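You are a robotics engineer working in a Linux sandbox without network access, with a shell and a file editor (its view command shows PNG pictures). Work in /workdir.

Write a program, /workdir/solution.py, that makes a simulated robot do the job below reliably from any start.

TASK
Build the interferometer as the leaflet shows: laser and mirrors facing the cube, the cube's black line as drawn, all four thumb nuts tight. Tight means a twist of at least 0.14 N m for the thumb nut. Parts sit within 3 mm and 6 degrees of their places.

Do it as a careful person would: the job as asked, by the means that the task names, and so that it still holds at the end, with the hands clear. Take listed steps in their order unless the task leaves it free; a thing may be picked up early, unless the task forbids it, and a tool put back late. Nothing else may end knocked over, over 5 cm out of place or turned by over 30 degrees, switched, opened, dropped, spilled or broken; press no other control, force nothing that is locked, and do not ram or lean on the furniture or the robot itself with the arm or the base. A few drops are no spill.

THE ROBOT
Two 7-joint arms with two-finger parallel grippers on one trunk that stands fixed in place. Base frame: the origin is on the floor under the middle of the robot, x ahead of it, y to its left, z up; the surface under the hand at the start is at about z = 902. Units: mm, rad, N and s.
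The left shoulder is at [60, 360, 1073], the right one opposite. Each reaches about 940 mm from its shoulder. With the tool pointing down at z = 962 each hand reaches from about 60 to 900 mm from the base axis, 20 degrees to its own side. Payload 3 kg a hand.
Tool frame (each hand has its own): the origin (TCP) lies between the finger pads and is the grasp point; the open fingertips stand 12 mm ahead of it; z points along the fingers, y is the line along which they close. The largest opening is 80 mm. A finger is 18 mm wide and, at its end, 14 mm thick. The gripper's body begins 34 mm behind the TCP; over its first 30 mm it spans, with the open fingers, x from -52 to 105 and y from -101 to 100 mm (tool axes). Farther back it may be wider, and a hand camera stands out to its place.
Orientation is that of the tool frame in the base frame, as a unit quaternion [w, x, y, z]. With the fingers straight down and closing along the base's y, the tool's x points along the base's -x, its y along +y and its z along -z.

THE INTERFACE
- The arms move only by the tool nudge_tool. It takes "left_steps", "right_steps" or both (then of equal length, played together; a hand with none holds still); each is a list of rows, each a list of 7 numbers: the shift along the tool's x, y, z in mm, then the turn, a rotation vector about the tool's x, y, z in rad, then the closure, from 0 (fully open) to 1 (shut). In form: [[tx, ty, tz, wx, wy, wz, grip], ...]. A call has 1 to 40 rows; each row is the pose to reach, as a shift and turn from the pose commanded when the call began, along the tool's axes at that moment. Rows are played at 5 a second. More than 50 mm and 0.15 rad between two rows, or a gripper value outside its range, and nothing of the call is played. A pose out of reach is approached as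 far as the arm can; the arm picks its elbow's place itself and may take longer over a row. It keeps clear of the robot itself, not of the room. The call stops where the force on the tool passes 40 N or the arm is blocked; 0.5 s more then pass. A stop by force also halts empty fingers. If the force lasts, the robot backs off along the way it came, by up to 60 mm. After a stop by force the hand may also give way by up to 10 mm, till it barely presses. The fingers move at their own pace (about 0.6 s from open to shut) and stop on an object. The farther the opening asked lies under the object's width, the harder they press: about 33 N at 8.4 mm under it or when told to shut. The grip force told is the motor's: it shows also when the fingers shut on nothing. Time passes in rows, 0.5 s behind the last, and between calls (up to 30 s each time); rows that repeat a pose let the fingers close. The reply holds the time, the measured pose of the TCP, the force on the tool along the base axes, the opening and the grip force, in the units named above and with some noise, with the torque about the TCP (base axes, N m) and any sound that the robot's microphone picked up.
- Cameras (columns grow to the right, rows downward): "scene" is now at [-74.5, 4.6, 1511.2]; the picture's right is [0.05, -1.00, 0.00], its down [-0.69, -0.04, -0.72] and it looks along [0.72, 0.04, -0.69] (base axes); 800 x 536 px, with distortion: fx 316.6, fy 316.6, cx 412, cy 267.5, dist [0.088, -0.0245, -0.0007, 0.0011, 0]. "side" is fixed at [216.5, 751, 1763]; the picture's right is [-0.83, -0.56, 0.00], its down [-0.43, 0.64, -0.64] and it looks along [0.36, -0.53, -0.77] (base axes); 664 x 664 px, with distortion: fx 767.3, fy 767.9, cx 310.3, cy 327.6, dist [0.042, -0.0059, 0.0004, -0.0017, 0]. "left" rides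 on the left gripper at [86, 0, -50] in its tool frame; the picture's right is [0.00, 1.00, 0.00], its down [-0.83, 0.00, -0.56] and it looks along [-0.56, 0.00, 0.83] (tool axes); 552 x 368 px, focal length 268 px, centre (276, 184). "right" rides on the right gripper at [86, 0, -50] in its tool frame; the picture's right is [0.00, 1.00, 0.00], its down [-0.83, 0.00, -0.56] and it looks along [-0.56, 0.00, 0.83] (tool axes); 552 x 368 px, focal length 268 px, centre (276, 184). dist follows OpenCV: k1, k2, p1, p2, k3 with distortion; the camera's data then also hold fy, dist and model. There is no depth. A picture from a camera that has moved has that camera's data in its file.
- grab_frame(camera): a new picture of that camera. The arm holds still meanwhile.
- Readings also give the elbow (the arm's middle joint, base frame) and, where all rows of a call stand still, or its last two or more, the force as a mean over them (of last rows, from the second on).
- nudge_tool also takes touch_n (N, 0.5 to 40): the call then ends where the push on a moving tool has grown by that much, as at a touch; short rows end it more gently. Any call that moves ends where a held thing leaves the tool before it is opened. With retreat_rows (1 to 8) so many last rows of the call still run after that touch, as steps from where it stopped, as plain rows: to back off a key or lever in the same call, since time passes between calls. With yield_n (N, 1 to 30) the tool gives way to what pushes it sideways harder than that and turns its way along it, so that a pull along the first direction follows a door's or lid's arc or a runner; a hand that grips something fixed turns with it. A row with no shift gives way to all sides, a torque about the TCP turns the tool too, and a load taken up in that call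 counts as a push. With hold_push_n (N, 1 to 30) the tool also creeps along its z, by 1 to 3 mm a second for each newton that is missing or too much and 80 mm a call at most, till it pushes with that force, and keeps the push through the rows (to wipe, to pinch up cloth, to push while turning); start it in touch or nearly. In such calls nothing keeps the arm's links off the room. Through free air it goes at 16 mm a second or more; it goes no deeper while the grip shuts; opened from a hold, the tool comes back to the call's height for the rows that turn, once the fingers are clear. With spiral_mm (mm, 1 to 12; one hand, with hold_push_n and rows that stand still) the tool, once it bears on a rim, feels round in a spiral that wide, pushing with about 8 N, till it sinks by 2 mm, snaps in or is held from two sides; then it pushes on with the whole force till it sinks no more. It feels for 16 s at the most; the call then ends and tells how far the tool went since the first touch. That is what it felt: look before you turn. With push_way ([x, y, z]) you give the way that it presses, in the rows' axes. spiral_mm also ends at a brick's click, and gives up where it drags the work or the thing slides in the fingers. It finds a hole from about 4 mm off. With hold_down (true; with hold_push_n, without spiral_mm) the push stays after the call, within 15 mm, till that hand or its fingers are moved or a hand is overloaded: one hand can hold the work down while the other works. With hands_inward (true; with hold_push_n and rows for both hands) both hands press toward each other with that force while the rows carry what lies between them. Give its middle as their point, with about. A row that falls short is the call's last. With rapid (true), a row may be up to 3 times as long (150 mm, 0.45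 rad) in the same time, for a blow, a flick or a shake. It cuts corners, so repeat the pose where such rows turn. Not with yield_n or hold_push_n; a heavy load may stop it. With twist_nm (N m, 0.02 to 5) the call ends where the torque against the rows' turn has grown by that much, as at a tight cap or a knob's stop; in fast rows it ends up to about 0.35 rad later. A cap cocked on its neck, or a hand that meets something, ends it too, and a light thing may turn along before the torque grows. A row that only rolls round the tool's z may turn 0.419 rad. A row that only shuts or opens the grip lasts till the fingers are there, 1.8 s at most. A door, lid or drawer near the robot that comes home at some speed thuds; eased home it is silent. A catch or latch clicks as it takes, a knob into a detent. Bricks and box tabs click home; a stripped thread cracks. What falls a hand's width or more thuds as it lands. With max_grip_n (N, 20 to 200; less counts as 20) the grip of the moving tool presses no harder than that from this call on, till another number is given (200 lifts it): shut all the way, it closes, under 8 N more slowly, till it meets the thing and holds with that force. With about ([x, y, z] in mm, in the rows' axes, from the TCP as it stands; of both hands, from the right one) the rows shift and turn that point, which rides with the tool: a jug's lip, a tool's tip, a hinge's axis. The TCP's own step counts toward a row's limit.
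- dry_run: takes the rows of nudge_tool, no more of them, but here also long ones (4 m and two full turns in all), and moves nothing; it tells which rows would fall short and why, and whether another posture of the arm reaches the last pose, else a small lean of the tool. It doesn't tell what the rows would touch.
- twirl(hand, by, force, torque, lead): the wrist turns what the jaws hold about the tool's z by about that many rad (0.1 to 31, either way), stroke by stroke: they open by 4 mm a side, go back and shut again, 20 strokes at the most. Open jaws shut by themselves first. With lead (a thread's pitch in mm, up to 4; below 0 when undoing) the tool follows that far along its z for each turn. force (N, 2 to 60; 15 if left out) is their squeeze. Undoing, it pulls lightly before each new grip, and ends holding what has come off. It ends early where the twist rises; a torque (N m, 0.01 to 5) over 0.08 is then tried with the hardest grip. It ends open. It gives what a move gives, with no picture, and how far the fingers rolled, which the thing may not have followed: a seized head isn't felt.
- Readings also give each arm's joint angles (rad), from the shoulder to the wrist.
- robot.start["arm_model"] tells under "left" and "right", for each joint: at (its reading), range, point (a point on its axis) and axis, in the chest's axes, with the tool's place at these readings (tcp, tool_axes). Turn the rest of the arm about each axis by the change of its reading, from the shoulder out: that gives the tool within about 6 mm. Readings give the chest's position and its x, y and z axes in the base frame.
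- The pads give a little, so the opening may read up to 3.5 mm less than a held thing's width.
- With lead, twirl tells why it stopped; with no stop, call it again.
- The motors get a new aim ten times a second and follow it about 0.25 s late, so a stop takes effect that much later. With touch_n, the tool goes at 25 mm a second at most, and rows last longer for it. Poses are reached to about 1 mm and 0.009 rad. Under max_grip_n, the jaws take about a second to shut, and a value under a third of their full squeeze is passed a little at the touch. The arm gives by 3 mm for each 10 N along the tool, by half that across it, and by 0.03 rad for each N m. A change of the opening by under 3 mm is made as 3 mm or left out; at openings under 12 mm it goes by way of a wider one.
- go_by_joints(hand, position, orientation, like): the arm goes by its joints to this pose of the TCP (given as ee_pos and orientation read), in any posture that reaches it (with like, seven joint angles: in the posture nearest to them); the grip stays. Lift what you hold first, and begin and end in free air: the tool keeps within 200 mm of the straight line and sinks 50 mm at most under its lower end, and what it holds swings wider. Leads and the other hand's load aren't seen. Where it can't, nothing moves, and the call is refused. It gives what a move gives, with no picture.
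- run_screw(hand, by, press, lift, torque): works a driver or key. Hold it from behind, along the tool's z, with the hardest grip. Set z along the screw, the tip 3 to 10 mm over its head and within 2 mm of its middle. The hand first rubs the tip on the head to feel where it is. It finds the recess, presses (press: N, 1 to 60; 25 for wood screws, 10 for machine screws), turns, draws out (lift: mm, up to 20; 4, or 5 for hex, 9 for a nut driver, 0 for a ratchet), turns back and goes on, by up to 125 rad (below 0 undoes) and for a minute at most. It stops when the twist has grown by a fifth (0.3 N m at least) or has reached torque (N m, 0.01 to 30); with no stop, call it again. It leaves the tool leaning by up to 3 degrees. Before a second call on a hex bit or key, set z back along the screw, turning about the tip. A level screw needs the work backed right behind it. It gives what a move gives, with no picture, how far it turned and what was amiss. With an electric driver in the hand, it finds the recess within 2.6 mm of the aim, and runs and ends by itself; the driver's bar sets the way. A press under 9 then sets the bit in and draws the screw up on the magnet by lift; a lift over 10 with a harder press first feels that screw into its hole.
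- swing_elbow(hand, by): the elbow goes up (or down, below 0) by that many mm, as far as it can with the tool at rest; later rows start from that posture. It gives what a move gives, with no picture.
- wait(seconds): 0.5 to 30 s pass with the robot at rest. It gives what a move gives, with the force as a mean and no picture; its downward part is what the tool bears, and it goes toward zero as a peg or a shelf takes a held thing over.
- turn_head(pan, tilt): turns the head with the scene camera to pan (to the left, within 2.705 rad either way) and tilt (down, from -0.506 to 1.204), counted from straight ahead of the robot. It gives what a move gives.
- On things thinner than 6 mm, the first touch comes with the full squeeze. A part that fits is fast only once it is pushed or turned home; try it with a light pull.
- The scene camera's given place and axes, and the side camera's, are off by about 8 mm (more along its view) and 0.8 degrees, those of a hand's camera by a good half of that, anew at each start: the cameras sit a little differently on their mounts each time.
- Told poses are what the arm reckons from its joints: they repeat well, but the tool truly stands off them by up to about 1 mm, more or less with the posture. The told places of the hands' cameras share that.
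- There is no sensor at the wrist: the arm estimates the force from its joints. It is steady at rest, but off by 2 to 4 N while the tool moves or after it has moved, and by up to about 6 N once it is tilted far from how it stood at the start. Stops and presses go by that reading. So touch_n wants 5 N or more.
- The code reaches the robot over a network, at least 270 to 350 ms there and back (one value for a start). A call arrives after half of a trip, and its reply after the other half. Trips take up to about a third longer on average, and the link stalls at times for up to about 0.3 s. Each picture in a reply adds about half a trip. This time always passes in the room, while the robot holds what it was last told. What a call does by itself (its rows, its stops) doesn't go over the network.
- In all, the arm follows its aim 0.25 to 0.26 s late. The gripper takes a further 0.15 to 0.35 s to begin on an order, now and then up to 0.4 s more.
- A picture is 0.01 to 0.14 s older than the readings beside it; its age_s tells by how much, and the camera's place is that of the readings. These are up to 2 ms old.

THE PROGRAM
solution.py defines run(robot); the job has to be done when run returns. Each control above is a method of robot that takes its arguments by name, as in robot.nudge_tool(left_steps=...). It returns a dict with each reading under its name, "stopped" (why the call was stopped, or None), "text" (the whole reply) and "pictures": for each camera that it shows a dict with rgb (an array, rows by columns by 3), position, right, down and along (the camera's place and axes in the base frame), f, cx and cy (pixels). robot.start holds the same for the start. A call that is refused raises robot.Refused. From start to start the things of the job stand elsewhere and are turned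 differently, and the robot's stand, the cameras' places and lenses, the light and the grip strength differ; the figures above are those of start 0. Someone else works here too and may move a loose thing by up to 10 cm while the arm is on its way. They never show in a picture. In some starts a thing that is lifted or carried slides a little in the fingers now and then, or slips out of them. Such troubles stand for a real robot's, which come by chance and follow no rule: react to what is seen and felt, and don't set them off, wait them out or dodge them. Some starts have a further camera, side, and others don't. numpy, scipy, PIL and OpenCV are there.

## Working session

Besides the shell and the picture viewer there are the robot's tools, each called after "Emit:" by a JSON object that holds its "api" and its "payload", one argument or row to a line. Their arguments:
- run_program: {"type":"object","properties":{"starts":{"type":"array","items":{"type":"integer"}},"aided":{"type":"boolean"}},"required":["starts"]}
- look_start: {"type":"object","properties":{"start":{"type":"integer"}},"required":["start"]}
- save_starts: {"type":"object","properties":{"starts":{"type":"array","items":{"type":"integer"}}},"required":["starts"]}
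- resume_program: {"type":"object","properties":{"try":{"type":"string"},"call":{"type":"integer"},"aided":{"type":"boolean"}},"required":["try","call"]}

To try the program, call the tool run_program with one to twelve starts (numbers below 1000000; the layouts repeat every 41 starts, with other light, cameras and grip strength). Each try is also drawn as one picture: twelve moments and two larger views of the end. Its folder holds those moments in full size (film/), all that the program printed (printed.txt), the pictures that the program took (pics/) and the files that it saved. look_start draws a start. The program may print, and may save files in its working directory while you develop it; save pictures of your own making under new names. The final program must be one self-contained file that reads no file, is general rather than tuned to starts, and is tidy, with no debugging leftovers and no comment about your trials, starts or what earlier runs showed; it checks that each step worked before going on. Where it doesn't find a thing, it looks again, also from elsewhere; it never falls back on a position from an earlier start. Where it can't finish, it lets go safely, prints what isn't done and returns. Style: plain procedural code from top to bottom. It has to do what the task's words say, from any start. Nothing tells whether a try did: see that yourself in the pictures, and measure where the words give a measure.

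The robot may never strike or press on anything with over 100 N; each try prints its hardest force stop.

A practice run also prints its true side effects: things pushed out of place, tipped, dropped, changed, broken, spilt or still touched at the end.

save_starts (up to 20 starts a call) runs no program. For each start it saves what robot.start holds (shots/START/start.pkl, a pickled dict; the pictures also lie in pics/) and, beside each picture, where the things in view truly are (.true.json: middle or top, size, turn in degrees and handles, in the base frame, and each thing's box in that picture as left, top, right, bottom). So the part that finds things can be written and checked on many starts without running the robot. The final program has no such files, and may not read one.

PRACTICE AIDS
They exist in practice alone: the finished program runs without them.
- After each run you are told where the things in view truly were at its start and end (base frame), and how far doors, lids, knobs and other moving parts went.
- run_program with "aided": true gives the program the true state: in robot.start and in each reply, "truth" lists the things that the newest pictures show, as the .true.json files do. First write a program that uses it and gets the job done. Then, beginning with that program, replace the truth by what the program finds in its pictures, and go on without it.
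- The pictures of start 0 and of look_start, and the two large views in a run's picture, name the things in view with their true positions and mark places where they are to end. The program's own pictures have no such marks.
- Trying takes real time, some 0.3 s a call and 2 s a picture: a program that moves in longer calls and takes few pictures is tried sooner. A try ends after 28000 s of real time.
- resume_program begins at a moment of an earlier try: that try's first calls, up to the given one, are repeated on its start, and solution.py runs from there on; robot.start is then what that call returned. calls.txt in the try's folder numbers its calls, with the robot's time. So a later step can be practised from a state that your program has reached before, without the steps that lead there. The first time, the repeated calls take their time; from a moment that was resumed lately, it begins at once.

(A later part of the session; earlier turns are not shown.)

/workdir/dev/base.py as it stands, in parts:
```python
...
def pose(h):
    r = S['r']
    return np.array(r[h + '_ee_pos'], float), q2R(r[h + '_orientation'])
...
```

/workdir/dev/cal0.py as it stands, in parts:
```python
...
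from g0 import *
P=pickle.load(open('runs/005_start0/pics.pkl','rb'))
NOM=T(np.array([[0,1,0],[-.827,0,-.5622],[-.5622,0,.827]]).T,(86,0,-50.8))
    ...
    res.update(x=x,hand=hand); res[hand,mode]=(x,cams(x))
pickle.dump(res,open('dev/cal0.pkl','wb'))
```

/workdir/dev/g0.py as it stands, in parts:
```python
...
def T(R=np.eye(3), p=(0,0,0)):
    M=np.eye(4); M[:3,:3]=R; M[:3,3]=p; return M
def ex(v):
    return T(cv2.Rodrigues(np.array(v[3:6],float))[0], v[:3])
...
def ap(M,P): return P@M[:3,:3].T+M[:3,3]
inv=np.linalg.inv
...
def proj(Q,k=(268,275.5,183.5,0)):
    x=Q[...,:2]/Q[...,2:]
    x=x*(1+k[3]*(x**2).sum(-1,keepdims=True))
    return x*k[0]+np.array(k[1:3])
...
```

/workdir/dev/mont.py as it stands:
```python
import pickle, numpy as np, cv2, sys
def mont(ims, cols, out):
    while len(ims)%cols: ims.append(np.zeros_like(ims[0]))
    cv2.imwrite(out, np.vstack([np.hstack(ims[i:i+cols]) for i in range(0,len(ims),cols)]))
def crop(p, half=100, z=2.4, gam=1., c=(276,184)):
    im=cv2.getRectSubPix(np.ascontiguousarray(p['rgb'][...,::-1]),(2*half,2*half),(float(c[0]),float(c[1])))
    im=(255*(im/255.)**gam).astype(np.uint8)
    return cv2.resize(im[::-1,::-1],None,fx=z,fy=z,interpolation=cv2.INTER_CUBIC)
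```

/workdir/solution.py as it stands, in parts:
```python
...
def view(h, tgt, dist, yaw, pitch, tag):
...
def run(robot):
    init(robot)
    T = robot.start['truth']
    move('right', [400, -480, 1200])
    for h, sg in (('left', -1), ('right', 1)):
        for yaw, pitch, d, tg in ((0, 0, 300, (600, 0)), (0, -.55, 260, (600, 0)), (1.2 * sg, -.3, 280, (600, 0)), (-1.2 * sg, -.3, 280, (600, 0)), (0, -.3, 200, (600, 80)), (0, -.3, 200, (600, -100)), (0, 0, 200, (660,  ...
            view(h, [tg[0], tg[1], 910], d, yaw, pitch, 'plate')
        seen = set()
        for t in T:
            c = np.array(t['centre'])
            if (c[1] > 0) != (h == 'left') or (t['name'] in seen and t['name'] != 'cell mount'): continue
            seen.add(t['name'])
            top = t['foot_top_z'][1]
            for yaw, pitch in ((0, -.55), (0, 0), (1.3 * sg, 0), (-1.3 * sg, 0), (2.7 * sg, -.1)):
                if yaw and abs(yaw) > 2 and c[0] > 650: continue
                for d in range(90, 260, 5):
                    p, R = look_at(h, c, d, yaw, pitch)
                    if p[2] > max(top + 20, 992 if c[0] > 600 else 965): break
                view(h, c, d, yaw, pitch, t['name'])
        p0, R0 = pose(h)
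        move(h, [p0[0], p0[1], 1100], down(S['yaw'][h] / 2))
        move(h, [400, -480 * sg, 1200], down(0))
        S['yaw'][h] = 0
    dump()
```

```bash
cd /workdir; cat > dev/meas.py <<'EOF'
import sys; sys.path.insert(0,'dev')
from g0 import *
from mont import mont
NOM=T(np.array([[0,1,0],[-.827,0,-.5622],[-.5622,0,.827]]).T,(86,0,-50.8))
P=pickle.load(open('runs/005_start0/pics.pkl','rb'))
res=pickle.load(open('dev/cal0.pkl','rb'))
for p in P:
    p['C']=T(p['R'],p['tcp'])@NOM@ex(res[p['cam'],'tcp'][0][:6])
def Rz(a): return Rot.from_euler('z',a,degrees=True).as_matrix()
def ortho(p,X,z,half=45,sc=5,gam=.6,axis=2):
    g=np.arange(-half*sc,half*sc)/sc
    a,b=np.meshgrid(g,-g)
    W={2:np.stack([a,b,z+0*a],-1),0:np.stack([z+0*a,a,b+half-10],-1),1:np.stack([a,z+0*a,b+half-10],-1)}[axis]
    uv=proj(ap(inv(p['C'])@X,W)).astype(np.float32)
    im=cv2.remap(np.ascontiguousarray((255*(p['rgb'][...,::-1]/255.)**gam).astype(np.uint8)),uv[...,0],uv[...,1],cv2.INTER_CUBIC)
    for k in range(-half//10*10,half+1,10):
        c=int((k+half)*sc); 
        ov=im.copy(); cv2.line(ov,(c,0),(c,9999),(0,255,255),1); c2=int((half-k)*sc) if axis==2 else int((2*half-10-(k+30))*sc); cv2.line(ov,(0,c2),(9999,c2),(0,255,255),1)
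        im=cv2.addWeighted(im,.75,ov,.25,0)
        cv2.putText(im,str(k),(c-8,12),0,.35,(0,255,255)); cv2.putText(im,str(k if axis==2 else k+30),(0,c2+4),0,.35,(0,255,255))
    cv2.putText(im,f'{"xyz"[axis]}={z}',(30,30),0,.5,(0,255,0))
    return im
def Xof(p,name,k=0):
    t=[t for t in P[0]['truth'] if t['name']==name][k]
    return T(Rz(t['yaw']),t['centre'][:2]+[t['foot_top_z'][0]])
if __name__=='__main__':
    X=Xof(P[57],'cell mount',1); X0=Xof(P[57],'cell mount',0); H=Xof(P[9],'lens holder')
    mont([ortho(P[57],X,8),ortho(P[57],X,45),ortho(P[52],X0,45),ortho(P[60],X,24,axis=1),ortho(P[58],X,-19,axis=0),ortho(P[9],H,45),ortho(P[10],H,12,axis=0),ortho(P[11],H,24,axis=1)],4,'v/a.png')
EOF
python3 dev/meas.py
```

```text
(no output)
```

View /workdir/v/a.png

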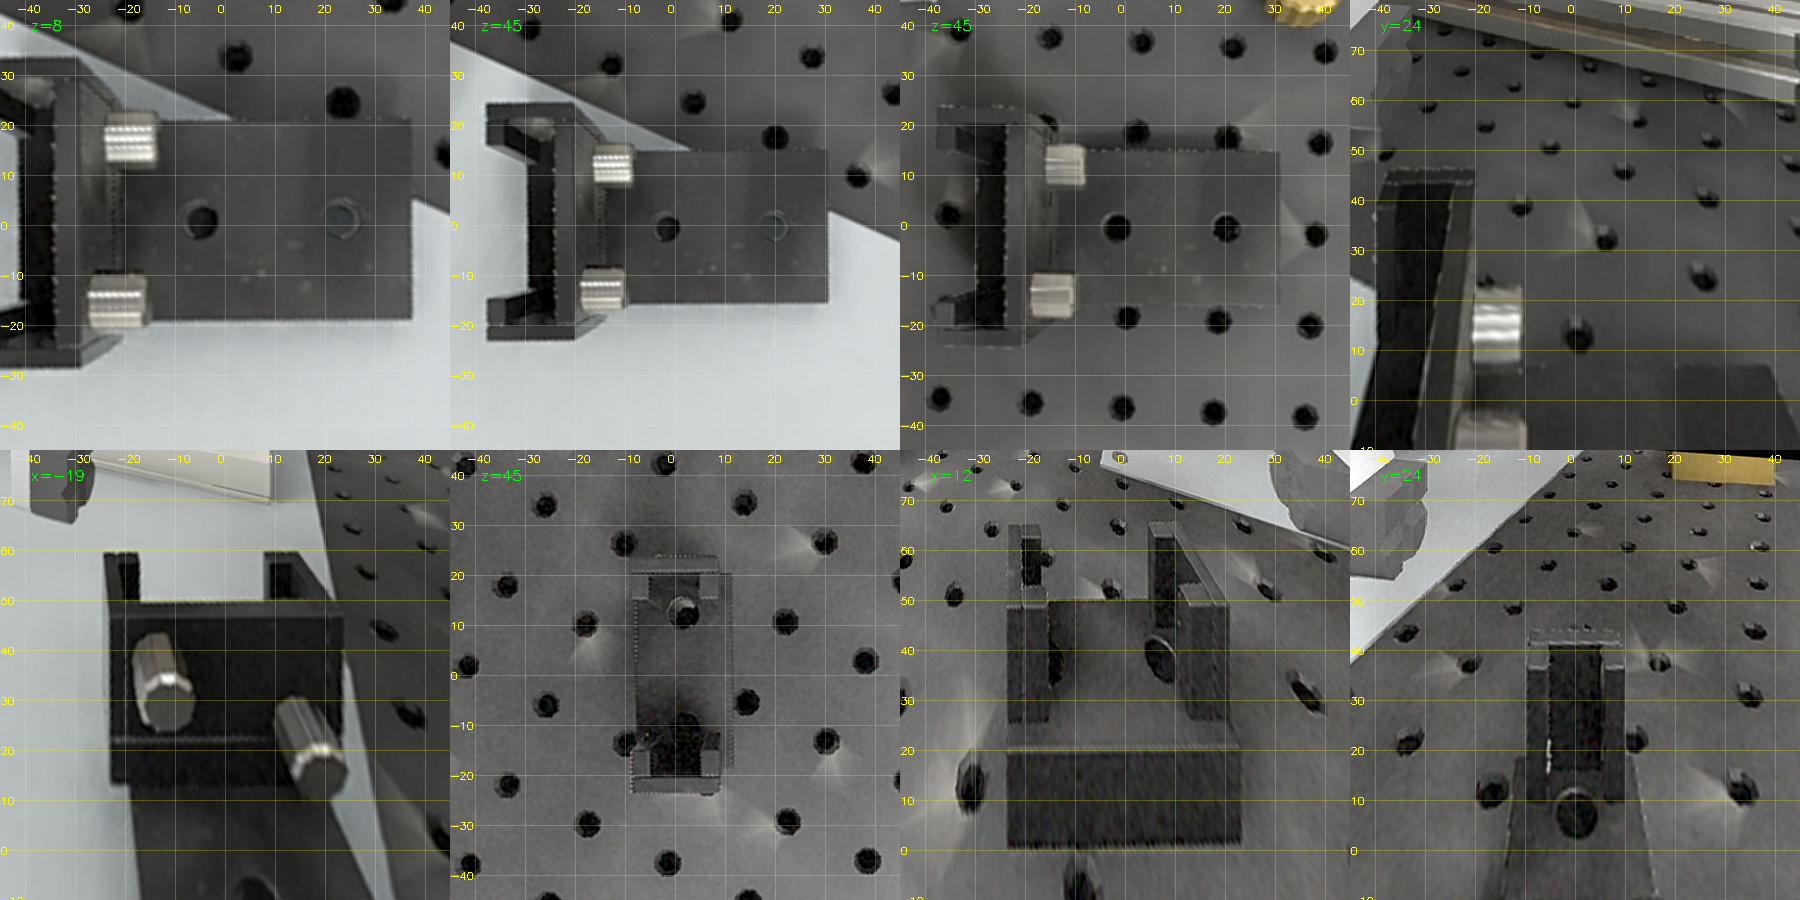

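```bash
cd /workdir; cat > dev/geo.py <<'EOF'
import itertools

import cv2
import numpy as np
from scipy.spatial.transform import Rotation

inv = np.linalg.inv
norm = np.linalg.norm
EYE = np.eye(3)


def frame(rotation=EYE, origin=(0, 0, 0)):
    out = np.eye(4)
    out[:3, :3] = rotation
    out[:3, 3] = origin
    return out


def turn(vector):
    return cv2.Rodrigues(np.array(vector, float))[0]


def upright(x, y, z, yaw):
    return frame(turn([0, 0, yaw]), (x, y, z))


def twist_to_frame(twist):
    return frame(turn(twist[3:]), twist[:3])


def frame_to_twist(pose):
    return np.r_[pose[:3, 3], Rotation.from_matrix(pose[:3, :3]).as_rotvec()]


def carry(pose, points):
    return np.asarray(points, float) @ pose[:3, :3].T + pose[:3, 3]


def yaw_of(pose):
    return np.arctan2(pose[1, 0] - pose[0, 1], pose[0, 0] + pose[1, 1])


def wrap(angle, period=2 * np.pi):
    return (angle + period / 2) % period - period / 2


def unit(vectors):
    return vectors / np.maximum(norm(vectors, axis=-1, keepdims=True), 1e-9)


def mirrored(box, axes):
    """A box (x0, x1, y0, y1, z0, z1) together with its mirror images along the given axes."""
    boxes = [list(box)]
    for axis in axes:
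        boxes += [b[:2 * axis] + [-b[2 * axis + 1], -b[2 * axis]] + b[2 * axis + 2:] for b in boxes]
    return boxes


def inside(model, points):
    boxes = model['boxes']
    hit = ((points[:, None] > boxes[:, :, 0]) & (points[:, None] < boxes[:, :, 1])).all(2).any(1)
    for axis, centre, radius, low, high in model['rods']:
        across = np.delete(points, axis, 1) - centre
        hit |= (norm(across, axis=1) < radius) & (points[:, axis] > low) & (points[:, axis] < high)
    return hit


def circle(axis, centre, radius, level, count):
    angles = (np.arange(count) + .5) * 2 * np.pi / count
    first, second = np.delete(EYE, axis, 0)
    radial = np.outer(np.cos(angles), first) + np.outer(np.sin(angles), second)
    middle = np.insert(np.array(centre, float), axis, level)
    return middle + radius * radial, np.cross(EYE[axis], radial), radial


def make_model(boxes=(), rods=(), holes=(), marks=(), spacing=2., **more):
    """Sample the edges of a body made of boxes and rods, with hole rims and printed lines on it.

    A rod is (axis, centre, radius, low, high), a hole (axis, centre, radius, level, side),
    a mark (start, end, face normal). Each sample has a place, a direction and the normals of its two faces.
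    """
    model = dict(boxes=np.array(boxes, float).reshape(-1, 3, 2), rods=list(rods), **more)
    rows = []
    for box, axis, i, j in itertools.product(model['boxes'], range(3), (0, 1), (0, 1)):
        a, b = [k for k in range(3) if k != axis]
        count = max(1, round((box[axis, 1] - box[axis, 0]) / spacing))
        points = np.empty((count, 3))
        points[:, axis] = box[axis, 0] + (np.arange(count) + .5) / count * (box[axis, 1] - box[axis, 0])
        points[:, a], points[:, b] = box[a, i], box[b, j]
        n1, n2 = EYE[a] * (2 * i - 1), EYE[b] * (2 * j - 1)
        beside1, beside2, across = [inside(model, points + .2 * d) for d in (n1 - n2, n2 - n1, n1 + n2)]
        for keep, m1, m2, kind in ((~beside1 & ~beside2 & ~across, n1, n2, 0), (beside1 & ~beside2 & across, -n1, n2, 1),
                                   (~beside1 & beside2 & across, n1, -n2, 1)):
            rows += [np.r_[p, EYE[axis], m1, m2, kind] for p in points[keep]]
    for axis, centre, radius, low, high in model['rods']:
        for level, side in ((low, -1), (high, 1)):
            for p, t, r in zip(*circle(axis, centre, radius, level, max(10, round(8 * radius / spacing)))):
                if not inside(model, (p + .2 * (r + side * EYE[axis]))[None])[0]:
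                    rows.append(np.r_[p, t, r, side * EYE[axis], 0])
    for axis, centre, radius, level, side in holes:
        for p, t, r in zip(*circle(axis, centre, radius, level, max(14, round(8 * radius / spacing)))):
            rows.append(np.r_[p, t, side * EYE[axis], side * EYE[axis], 2])
    for start, end, normal in marks:
        along = np.subtract(end, start)
        count = max(1, round(norm(along) / spacing))
        rows += [np.r_[start + along * (k + .5) / count, unit(along), normal, normal, 3] for k in range(count)]
    model['edges'] = np.array(rows).reshape(-1, 13)
    return model


def blocked(model, points, eye):
    """Which of the points the model hides from the eye (all in the model's frame)."""
    rays = eye - points
    rays = np.where(abs(rays) < 1e-9, 1e-9, rays)
    spans = (model['boxes'][None] - points[:, None, :, None]) / rays[:, None, :, None]
    enter, leave = spans.min(3).max(2), spans.max(3).min(2)
    hit = ((enter < leave) & (leave > 0) & (enter < 1)).any(1)
    for axis, centre, radius, low, high in model['rods']:
        offset, way = np.delete(points, axis, 1) - centre, np.delete(rays, axis, 1)
        a, b = (way ** 2).sum(1), (offset * way).sum(1)
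        root = np.sqrt(np.maximum(b * b - a * ((offset ** 2).sum(1) - radius ** 2), 0))
        ends = (np.array([low, high]) - points[:, axis, None]) / rays[:, axis, None]
        enter, leave = np.maximum((-b - root) / a, ends.min(1)), np.minimum((-b + root) / a, ends.max(1))
        hit |= (enter < leave) & (leave > 0) & (enter < 1)
    return hit


def project(view, points):
    """Pixels of points given in the camera's frame."""
    return points[..., :2] / np.maximum(points[..., 2:], 1.) * view['f'] + view['centre']


def visible_edges(model, pose, view, others=()):
    """The model's edge samples that the view shows; others are (model, pose) pairs that may hide them."""
    to_camera = inv(view['camera']) @ pose
    eye = inv(to_camera)[:3, 3]
    rows = [model['edges']]
    for axis, centre, radius, low, high in model['rods']:
        offset = np.delete(eye, axis) - centre
        opening = np.arccos(min(radius / max(norm(offset), 1e-6), 1.))
        levels = np.arange(low + 1, high - .5, 2.)
        for angle in np.arctan2(offset[1], offset[0]) + np.array([-opening, opening]):
            radial = np.insert([np.cos(angle), np.sin(angle)], axis, 0)
            points = np.insert(np.array(centre, float), axis, 0) + radius * radial + np.outer(levels, EYE[axis])
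            rows.append(np.c_[points, np.tile(np.r_[EYE[axis], radial, radial, 4], (len(levels), 1))])
    rows = np.vstack(rows)
    sight = unit(eye - rows[:, :3])
    face1, face2, kind = (sight * rows[:, 6:9]).sum(1), (sight * rows[:, 9:12]).sum(1), rows[:, 12]
    keep = np.where(kind == 0, np.maximum(face1, face2) > .05, (np.minimum(face1, face2) > .15) | (kind == 4))
    keep &= abs((sight * rows[:, 3:6]).sum(1)) < .96
    place = carry(to_camera, rows[:, :3])
    pixel = project(view, place)
    keep &= (place[:, 2] > 20) & (pixel > 4).all(1) & (pixel < np.array(view['image'].shape[1::-1]) - 5).all(1)
    rows = rows[keep]
    lifted = rows[:, :3] + .3 * (rows[:, 6:9] + rows[:, 9:12])
    keep = ~blocked(model, lifted, eye)
    for other, place in list(others) + view['fingers']:
        relative = inv(place) @ pose
        keep &= ~blocked(other, carry(relative, lifted), carry(relative, eye))
    return rows[keep]


def edge_pixels(rows, to_camera, view):
    """Pixels of edge samples and the edges' unit normals in the picture."""
    pixel = project(view, carry(to_camera, rows[:, :3]))
    along = unit(project(view, carry(to_camera, rows[:, :3] + .1 * rows[:, 3:6])) - pixel)
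    return pixel, along[:, ::-1] * [-1, 1]


def edge_candidates(view, pixel, normal, reach, length):
    """The three best brightness or colour steps across each edge sample: their offsets and strengths."""
    steps = np.arange(-reach - 1.5, reach + 1.6, .5)
    along = normal[:, ::-1] * [-1, 1]
    profile = 0
    for k in np.linspace(-length, length, 5):
        grid = (pixel[:, None] + steps[:, None] * normal[:, None] + k * along[:, None]).astype(np.float32)
        profile = profile + cv2.remap(view['image'], grid[..., 0], grid[..., 1], cv2.INTER_CUBIC, borderMode=cv2.BORDER_REPLICATE) / 5
    slope = norm(profile[:, 4:] + profile[:, 3:-1] - profile[:, 1:-3] - profile[:, :-4], axis=2) / 2
    before, at, after = slope[:, :-2], slope[:, 1:-1], slope[:, 2:]
    strength = np.where((at >= before) & (at > after), at, 0)
    offset = steps[3:-3] + .25 * (before - after) / np.minimum(before - 2 * at + after, -1e-6)
    best = np.argsort(-strength, axis=1)[:, :3]
    strength = np.take_along_axis(strength, best, 1)
    return np.where(strength > 0, np.take_along_axis(offset, best, 1), 0), strength
EOF
cat > dev/shape.py <<'EOF'
import sys; sys.path.insert(0,'dev')
from geo import *
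import pickle
from scipy.optimize import least_squares
from mont import mont
from meas import P, Xof
np.set_printoptions(precision=2,suppress=True,linewidth=170)
def fingers(w):
    h=w/2
    return make_model(mirrored((-10,10,h-.5,h+15,-12,13),[1])+mirrored((-12,12,h+5,h+30,-34,-8),[1]))
def mkview(p):
    im=p['rgb'].astype(np.float32)
    im=np.sqrt(im+8)*16
    y=im.mean(2,keepdims=True)
    return dict(image=(y+.7*(im-y))/np.sqrt(3).astype(np.float32),rgb=p['rgb'],camera=p['C'].copy(),f=268.,centre=np.array([275.5,183.5]),fingers=[(fingers(p['width']),frame(p['R'],p['tcp']))])
def draw(view,items,half=100,z=3,gam=.6,c=None):
    M=inv(view['camera'])@items[0][1]
    if c is None: c=np.round(project(view,carry(M,items[0][0]['edges'][:,:3].mean(0))))
    im=cv2.getRectSubPix(np.ascontiguousarray(view['rgb'][...,::-1]),(2*half+1,2*half+1),(float(c[0]),float(c[1])))
    im=cv2.resize((255*(im/255.)**gam).astype(np.uint8),None,fx=z,fy=z,interpolation=cv2.INTER_CUBIC)
    for m,X in items:
        rows=visible_edges(m,X,view); uv,n=edge_pixels(rows,inv(view['camera'])@X,view)
        for q in (uv-c+half+.5)*z-.5: cv2.circle(im,(int(round(q[0])),int(round(q[1]))),1,(0,255,0),-1)
    return np.ascontiguousarray(im[::-1,::-1])
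def shapefit(fn,g0,ids,X0,fixed=(),Rs=(6,4,3,2,1.5),sv=1.):
    names=list(g0); g=np.array([g0[k] for k in names],float); g00=g.copy()
    V=[mkview(P[i]) for i in ids]; C0=[v['camera'] for v in V]; nv=len(V); ng=len(g)
    x=np.zeros(ng+6+6*nv)
    for it,R in enumerate(Rs):
        m=fn(**dict(zip(names,g))); X=X0@twist_to_frame(x[ng:ng+6])
        obs=[]
        for i,v in enumerate(V):
            v['camera']=C0[i]@twist_to_frame(x[ng+6+6*i:][:6])
            rows=visible_edges(m,X,v); uv,n=edge_pixels(rows,inv(v['camera'])@X,v)
            D=np.zeros((len(rows),3,ng))
            for k in range(ng):
                g2=g.copy(); g2[k]+=1e-3; r2=visible_edges(fn(**dict(zip(names,g2))),X,v)
                from scipy.spatial import cKDTree
                dd,ii=cKDTree(r2[:,:12]).query(rows[:,:12]); D[:,:,k]=np.where(dd[:,None]<.01,(r2[ii,:3]-rows[:,:3])/1e-3,0)
            off,st=edge_candidates(v,uv,n,R,2)
            sc=np.sqrt(st)*np.exp(-off**2/(2*(R*.6)**2)); b=sc.argmax(1); r=np.arange(len(b))
            w=st[r,b]/(st[r,b]+10)
            obs.append((rows[:,:3],D,uv+n*off[r,b][:,None],n,w))
        gl=g.copy()
        def f(x):
            X=X0@twist_to_frame(x[ng:ng+6]); out=[]
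            for i,(p,D,o,n,w) in enumerate(obs):
                M=inv(C0[i]@twist_to_frame(x[ng+6+6*i:][:6]))@X
                out.append(w*((project(V[i],carry(M,p+D@(g00+x[:ng]-gl)))-o)*n).sum(1))
            return np.concatenate(out+[x[:ng]*np.array([100 if k in fixed or it==0 else .2 for k in names]),x[ng:ng+6]/[5,5,2,.1,.1,.1],(x[ng+6:].reshape(-1,6)/[.5,.5,.3,.002,.002,.002]/sv).ravel()])
        x=least_squares(f,x,loss='soft_l1',f_scale=.25,x_scale='jac',max_nfev=8).x; g=g00+x[:ng]
    print(fn.__name__,{k:round(float(a),2) for k,a in zip(names,g)},'pose',x[ng:ng+3],np.degrees(x[ng+3:ng+6]),'res',np.median(abs(f(x)))*1.48)
    m=fn(**dict(zip(names,g))); X=X0@twist_to_frame(x[ng:ng+6])
    return [draw(v,[(m,X)],95,2) for v in V]
def mount(x0,x1,x2,x3,x4,y1,y2,y3,yf,zf,zb,zt,h1,h2,r,kr,kx,ky1,kz1,ky2,kz2):
    return make_model([(x3,x4,-yf,yf,0,zf),(x0,x3,-y3,y3,0,zb),(x2,x3,-y2,y2,zb,zt)]+mirrored((x0,x3,y2,y3,zb,zt),[1])+mirrored((x0,x1,y1,y2,zb,zt),[1]),[(0,(ky1,kz1),kr,x3,kx),(0,(ky2,kz2),kr,x3,kx)],[(2,(h1,0),r,zf,1),(2,(h2,0),r,zf,1)])
def holder(xb,x1,x2,y1,y2,y3,zb,zt,h,r):
    return make_model([(-xb,xb,-y3,y3,0,zb)]+mirrored((-x2,x2,y2,y3,zb,zt),[1])+mirrored((x1,x2,y1,y2,zb,zt),[0,1]),[],[(2,(0,s*h),r,zb,1) for s in(-1,1)])
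def prism(xb,yb,zb,a,b,zt,h,r):
    return make_model([(-xb,xb,-yb,yb,0,zb)]+mirrored((a,b,-b,b,zb,zt),[0])+mirrored((-a,a,a,b,zb,zt),[1]),[],[(2,(0,s*h),r,zb,1) for s in(-1,1)])
def cube(a,z,l,w):
    return make_model([(-a,a,-a,a,0,z)],marks=[((-l+s*w,-l-s*w,z),(l+s*w,l-s*w,z),(0,0,1)) for s in (-1,1)])
def screen(xb,yb,zb,xs,ys,zt,h,r):
    return make_model([(-xb,xb,-yb,yb,0,zb),(-xs,xs,-ys,ys,zb,zt)],[],[(2,(s*h,0),r,zb,1) for s in(-1,1)])
def riser(xb,yb,zb,x0,x1,x2,y1,y2,zt,h,r):
    return make_model([(-xb,xb,-yb,yb,0,zb)]+mirrored((x1,x2,-y2,y2,zb,zt),[0])+mirrored((x0,x1,y1,y2,zb,zt),[0,1]),[],[(2,(0,s*h),r,zb,1) for s in(-1,1)])
def laser(x,y,z,nr,nx,nz,t0,t1,ty):
    tr=[(t0,-ty,z),(t0,ty,z),(t1,0,z)]
    return make_model([(-x,x,-y,y,0,z)],[(0,(0,nz),nr,x,nx)],marks=[(tr[i-1],tr[i],(0,0,1)) for i in range(3)])
def bridge(x,y1,y2,zb,zt,h,r):
    return make_model([(-x,x,-y2,y2,zb,zt)]+mirrored((-x,x,y1,y2,0,zb),[1]),[],[(2,(0,s*h),r,zt,1) for s in(-1,1)])
def nut(r0,r1,z1,zt,r):
    return make_model([],[(2,(0,0),r0,0,z1),(2,(0,0),r1,z1,zt)],[(2,(0,0),r,zt,1)])
def cell(x,y,z):
    return make_model([(-x,x,-y,y,18,z)])
if __name__=='__main__':
    ims=[]
    ims+=shapefit(mount,dict(x0=-37.5,x1=-34,x2=-24,x3=-20,x4=37.5,y1=15.8,y2=20.8,y3=23.8,yf=20,zf=8,zb=19,zt=45,h1=-4.5,h2=23.5,r=3.5,kr=5,kx=-10.5,ky1=-13,kz1=38,ky2=14,kz2=24),range(57,62),Xof(0,'cell mount',1),['zt'])
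    ims+=shapefit(holder,dict(xb=12,x1=5.2,x2=8.8,y1=15.8,y2=20.8,y3=23.8,zb=19,zt=45,h=14,r=3.5),range(9,14),Xof(0,'lens holder'),['zt'])
    ims+=shapefit(prism,dict(xb=16.5,yb=27,zb=27,a=13.5,b=16.5,zt=32,h=21,r=3.5),range(14,19),Xof(0,'prism table'),['zt'])
    ims+=shapefit(cube,dict(a=12.5,z=25,l=11,w=1),range(19,24),Xof(0,'splitter cube'),['l'])
    mont(ims,5,'v/a.png'); ims=[]
    ims+=shapefit(screen,dict(xb=40,yb=12,zb=10,xs=28,ys=2,zt=68,h=33,r=3.5),range(24,29),Xof(0,'viewing screen')@frame(origin=(0,0,1)),['zt'])
    ims+=shapefit(riser,dict(xb=36,yb=29.5,zb=26,x0=14,x1=33,x2=36,y1=15,y2=18,zt=31,h=22,r=3.5),list(range(29,33))+[32],Xof(0,'laser riser')@frame(origin=(0,0,1)),['zt'])
    ims+=shapefit(laser,dict(x=32,y=14,z=28,nr=7,nx=40,nz=14,t0=14,t1=28,ty=8),range(33,38),Xof(0,'laser head')@frame(origin=(-4,0,0)),[])
    ims+=shapefit(bridge,dict(x=9,y1=15,y2=31,zb=28,zt=36,h=23,r=3.5),range(38,43),Xof(0,'clamp bridge'),['zt'])
    ims+=shapefit(nut,dict(r0=7,r1=11,z1=8,zt=21,r=3),range(70,75),Xof(0,'thumb nut'),['zt'])
    mont(ims,5,'v/b.png')
EOF
time python3 dev/shape.py
```

```text
mount {'x0': -37.49, 'x1': -33.99, 'x2': -23.89, 'x3': -19.94, 'x4': 37.33, 'y1': 15.37, 'y2': 20.56, 'y3': 23.79, 'yf': 19.66, 'zf': 10.31, 'zb': 18.82, 'zt': 45.0, 'h1': -4.32, 'h2': 23.56, 'r': 3.42, 'kr': 4.8, 'kx': -10.99, 'ky1': -13.88, 'kz1': 37.18, 'ky2': 13.77, 'kz2': 24.95} pose [-0.19  0.9   0.35] [-0.07  0.35  0.4 ] res 0.2526231541203634
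holder {'xb': 11.77, 'x1': 5.1, 'x2': 8.86, 'y1': 15.22, 'y2': 20.62, 'y3': 23.86, 'zb': 19.9, 'zt': 45.0, 'h': 13.89, 'r': 3.56} pose [-0.22  0.1  -1.12] [ 0.1  -0.    0.41] res 0.24196585084670963
prism {'xb': 16.37, 'yb': 26.98, 'zb': 27.14, 'a': 13.52, 'b': 16.27, 'zt': 32.0, 'h': 21.08, 'r': 3.54} pose [-0.02  0.38 -0.6 ] [ 0.02  0.04 -0.18] res 0.20546457456858785
cube {'a': 12.62, 'z': 25.41, 'l': 11.0, 'w': 1.05} pose [-0.18  0.67 -0.22] [ 0.07 -0.18 -0.38] res 0.16165632183689083
screen {'xb': 40.06, 'yb': 11.91, 'zb': 11.43, 'xs': 26.05, 'ys': 1.89, 'zt': 68.0, 'h': 32.54, 'r': 3.53} pose [-1.08 -0.63 -0.03] [-1.23  2.16  0.19] res 0.19110057143719225
riser {'xb': 35.83, 'yb': 29.55, 'zb': 26.25, 'x0': 14.34, 'x1': 32.87, 'x2': 36.04, 'y1': 14.75, 'y2': 17.45, 'zt': 31.0, 'h': 23.49, 'r': 3.46} pose [ 0.28 -0.06 -0.72] [-0.02  2.   -0.01] res 0.15992553345654031
laser {'x': 31.69, 'y': 13.57, 'z': 28.04, 'nr': 6.76, 'nx': 39.28, 'nz': 13.91, 't0': 13.97, 't1': 28.43, 'ty': 8.29} pose [-0.13 -0.   -0.13] [ 0.31 -0.34  0.49] res 0.2743745203062285
bridge {'x': 8.77, 'y1': 15.8, 'y2': 30.83, 'zb': 28.56, 'zt': 36.0, 'h': 23.49, 'r': 3.54} pose [-0.24  0.45 -0.24] [ 0.03  0.45 -0.4 ] res 0.2208563938081381
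nut {'r0': 6.44, 'r1': 10.57, 'z1': 9.29, 'zt': 21.0, 'r': 2.94} pose [ 0.11 -1.1   0.36] [-1.86 -0.2   0.  ] res 0.40537226185166647
real	0m36.527s
user	0m41.399s
sys	0m0.305s
```

View /workdir/v/a.png

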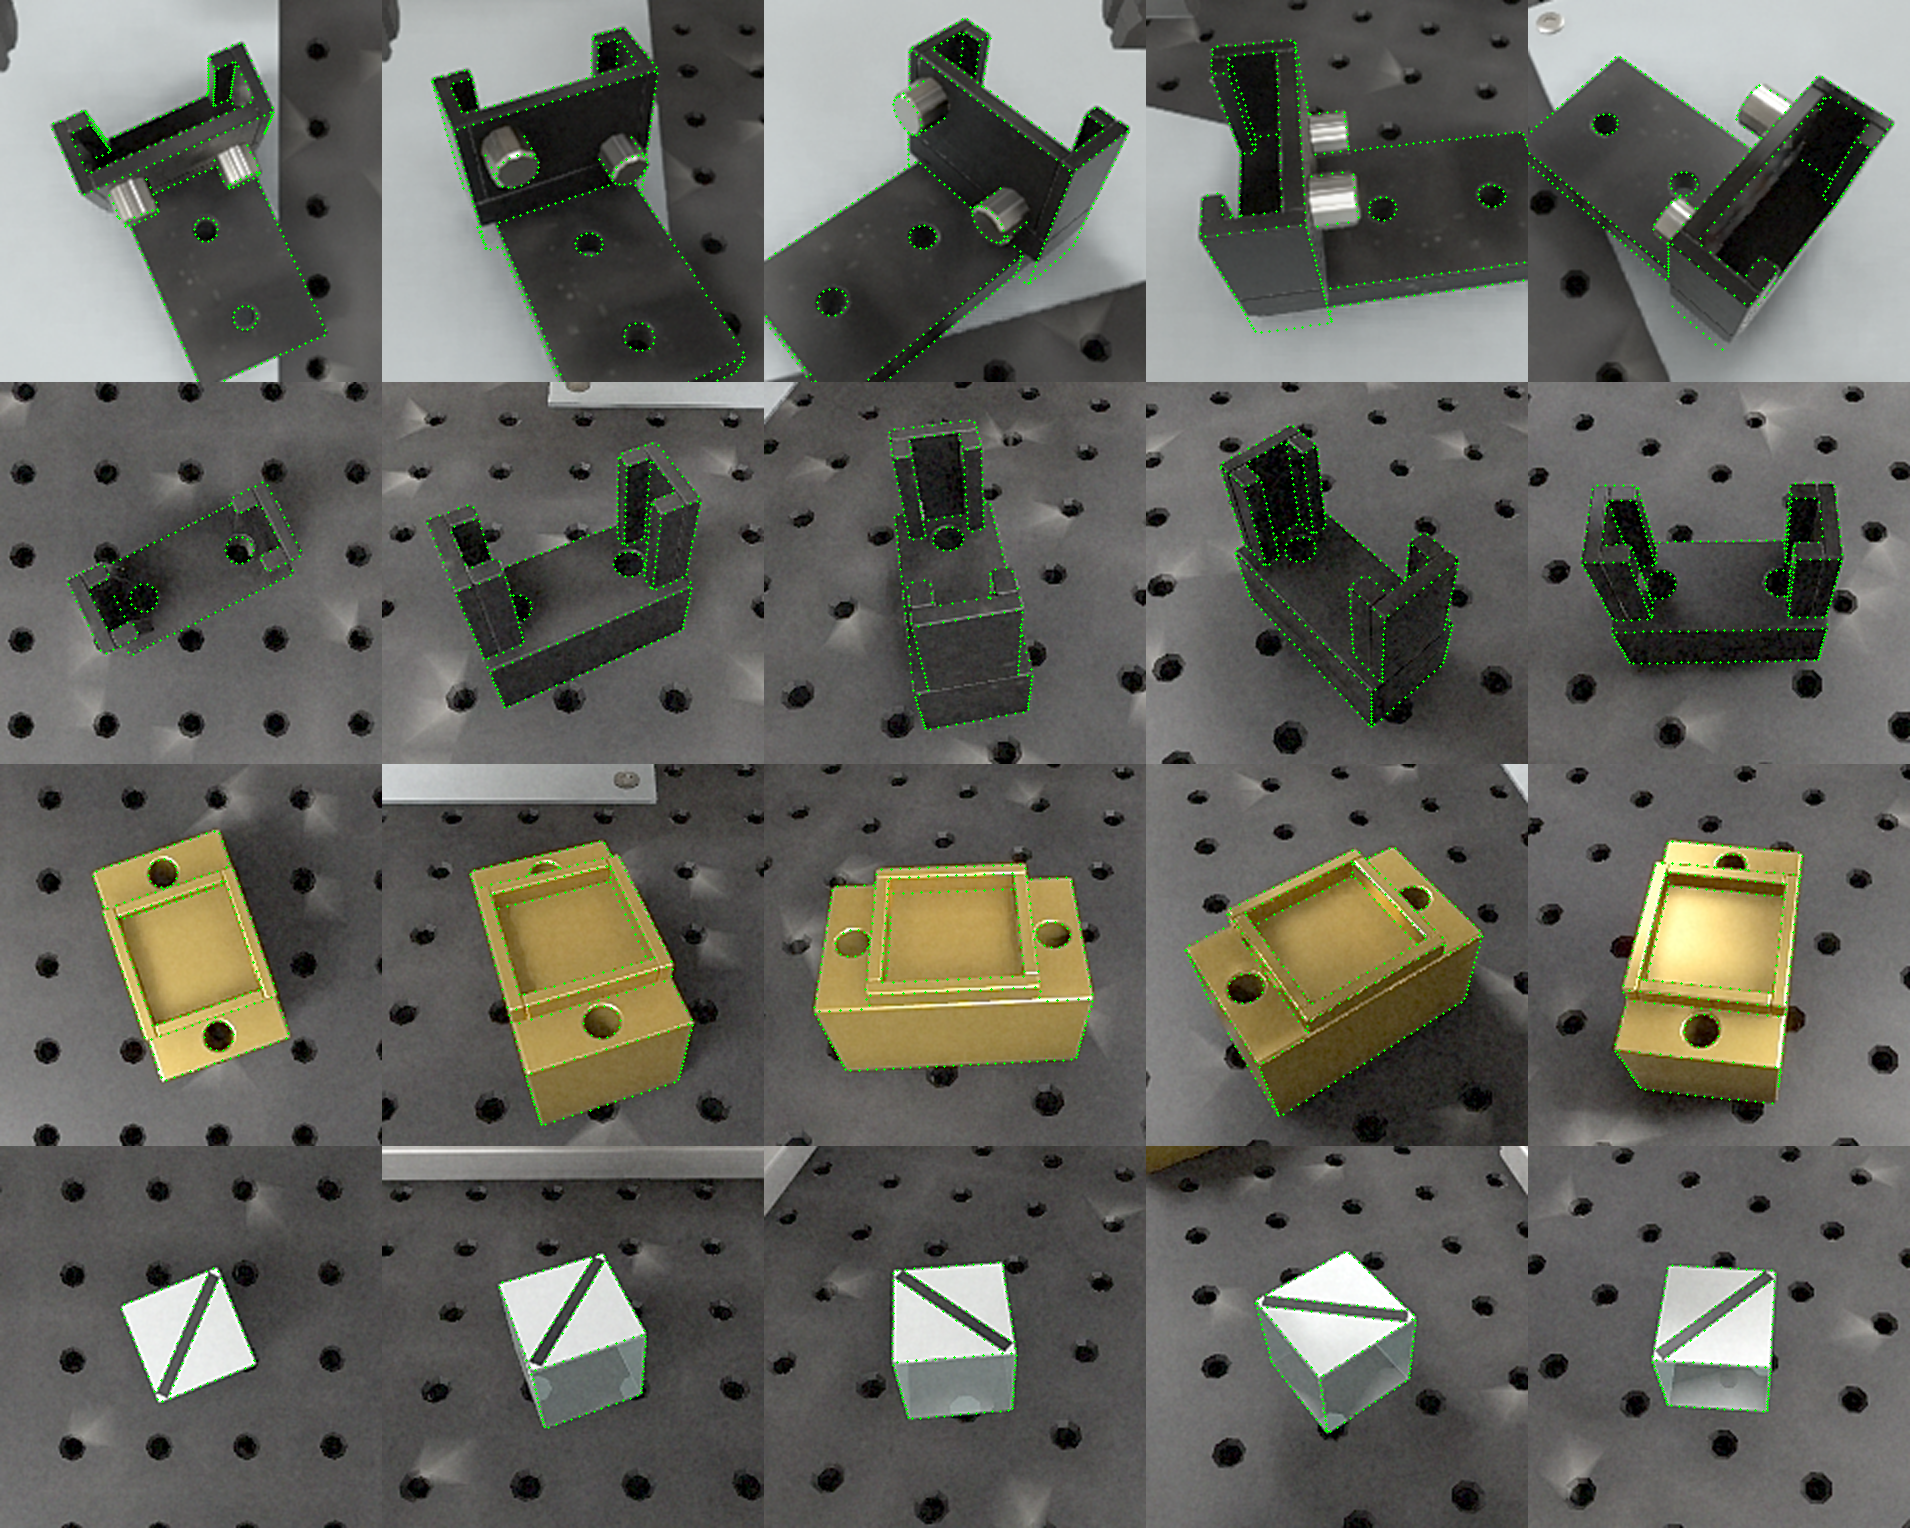

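View /workdir/v/b.png

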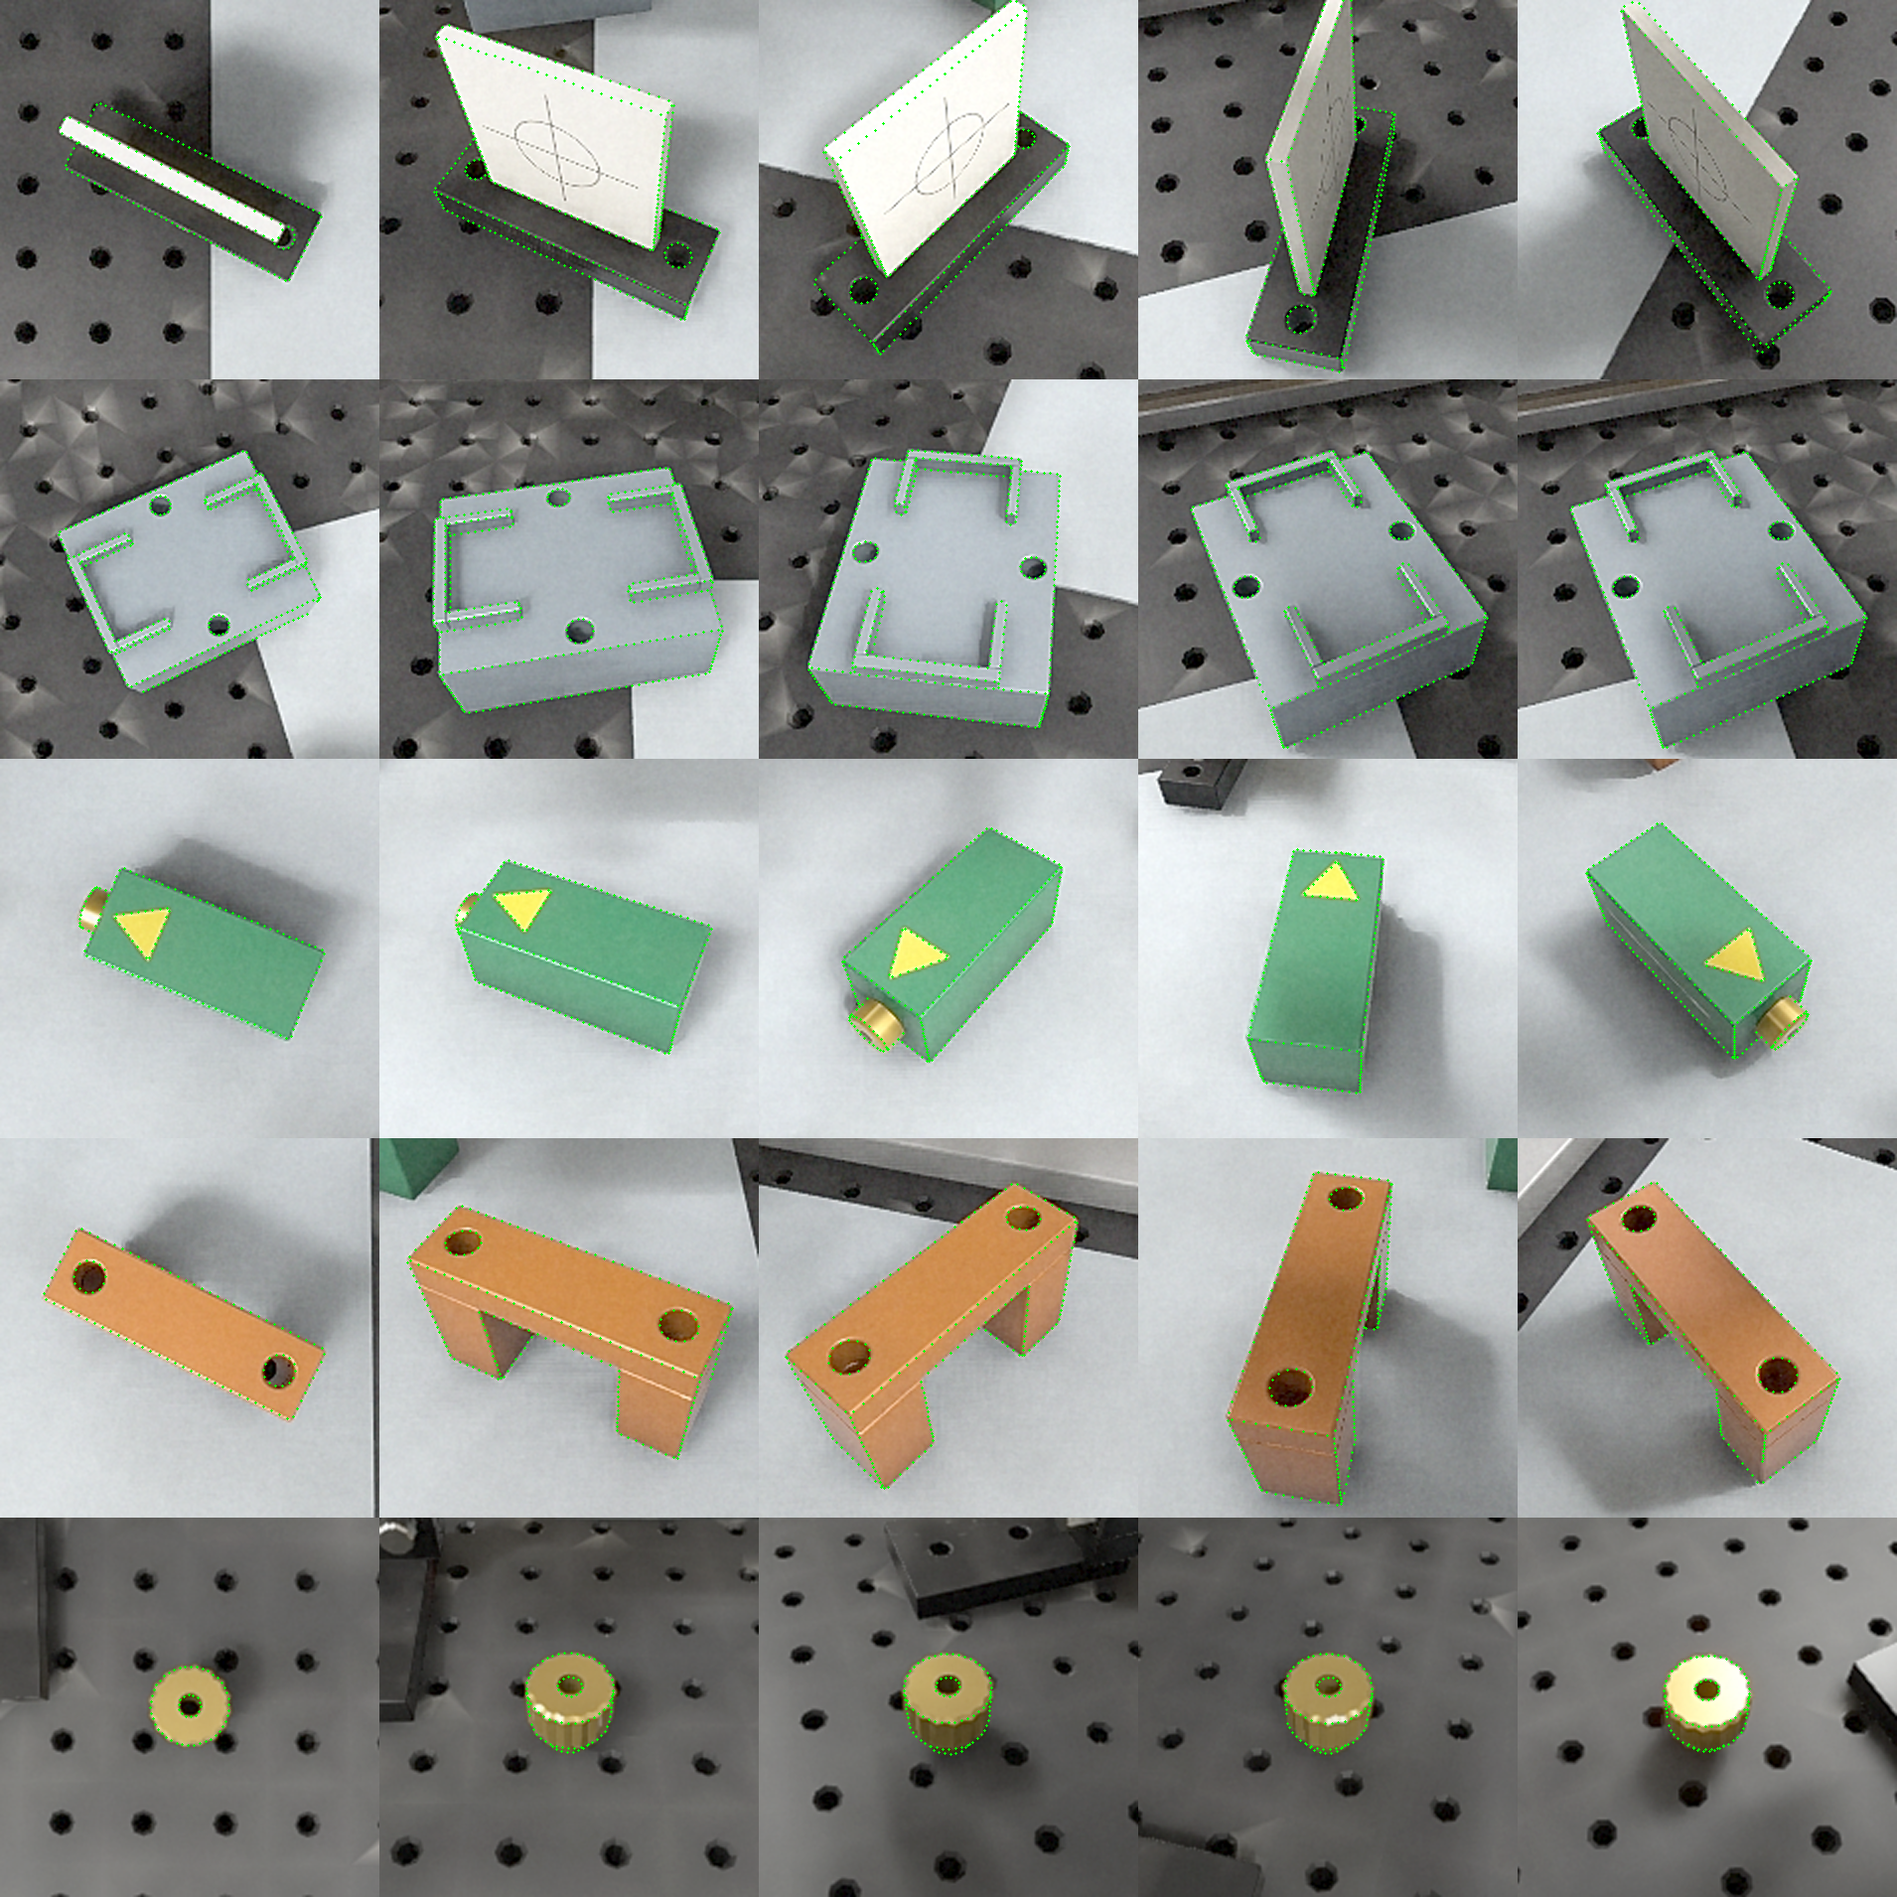

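```bash
cd /workdir; cat > dev/pins.py <<'EOF'
import sys; sys.path.insert(0,'dev')
from shape import *
import meas, g0
res=meas.res
X=upright(585,-37,912,0)
for hand,ids in (('right',range(43,52)),):
    x,c=res[hand,'free']
    for i,C in zip(ids,c): P[i]['C']=X@inv(g0.ex(x[6:12]))@C
ims=[meas.ortho(P[44],X@upright(a,b,0,0),0,half=120,sc=3,gam=1) for a,b in((20,-40),(0,80))]
ims+=[meas.ortho(P[49],X@upright(20,40,0,0),0,half=120,sc=3,gam=1)]
mont(ims,3,'v/a.png')
EOF
python3 dev/pins.py
```

```text
(no output)
```

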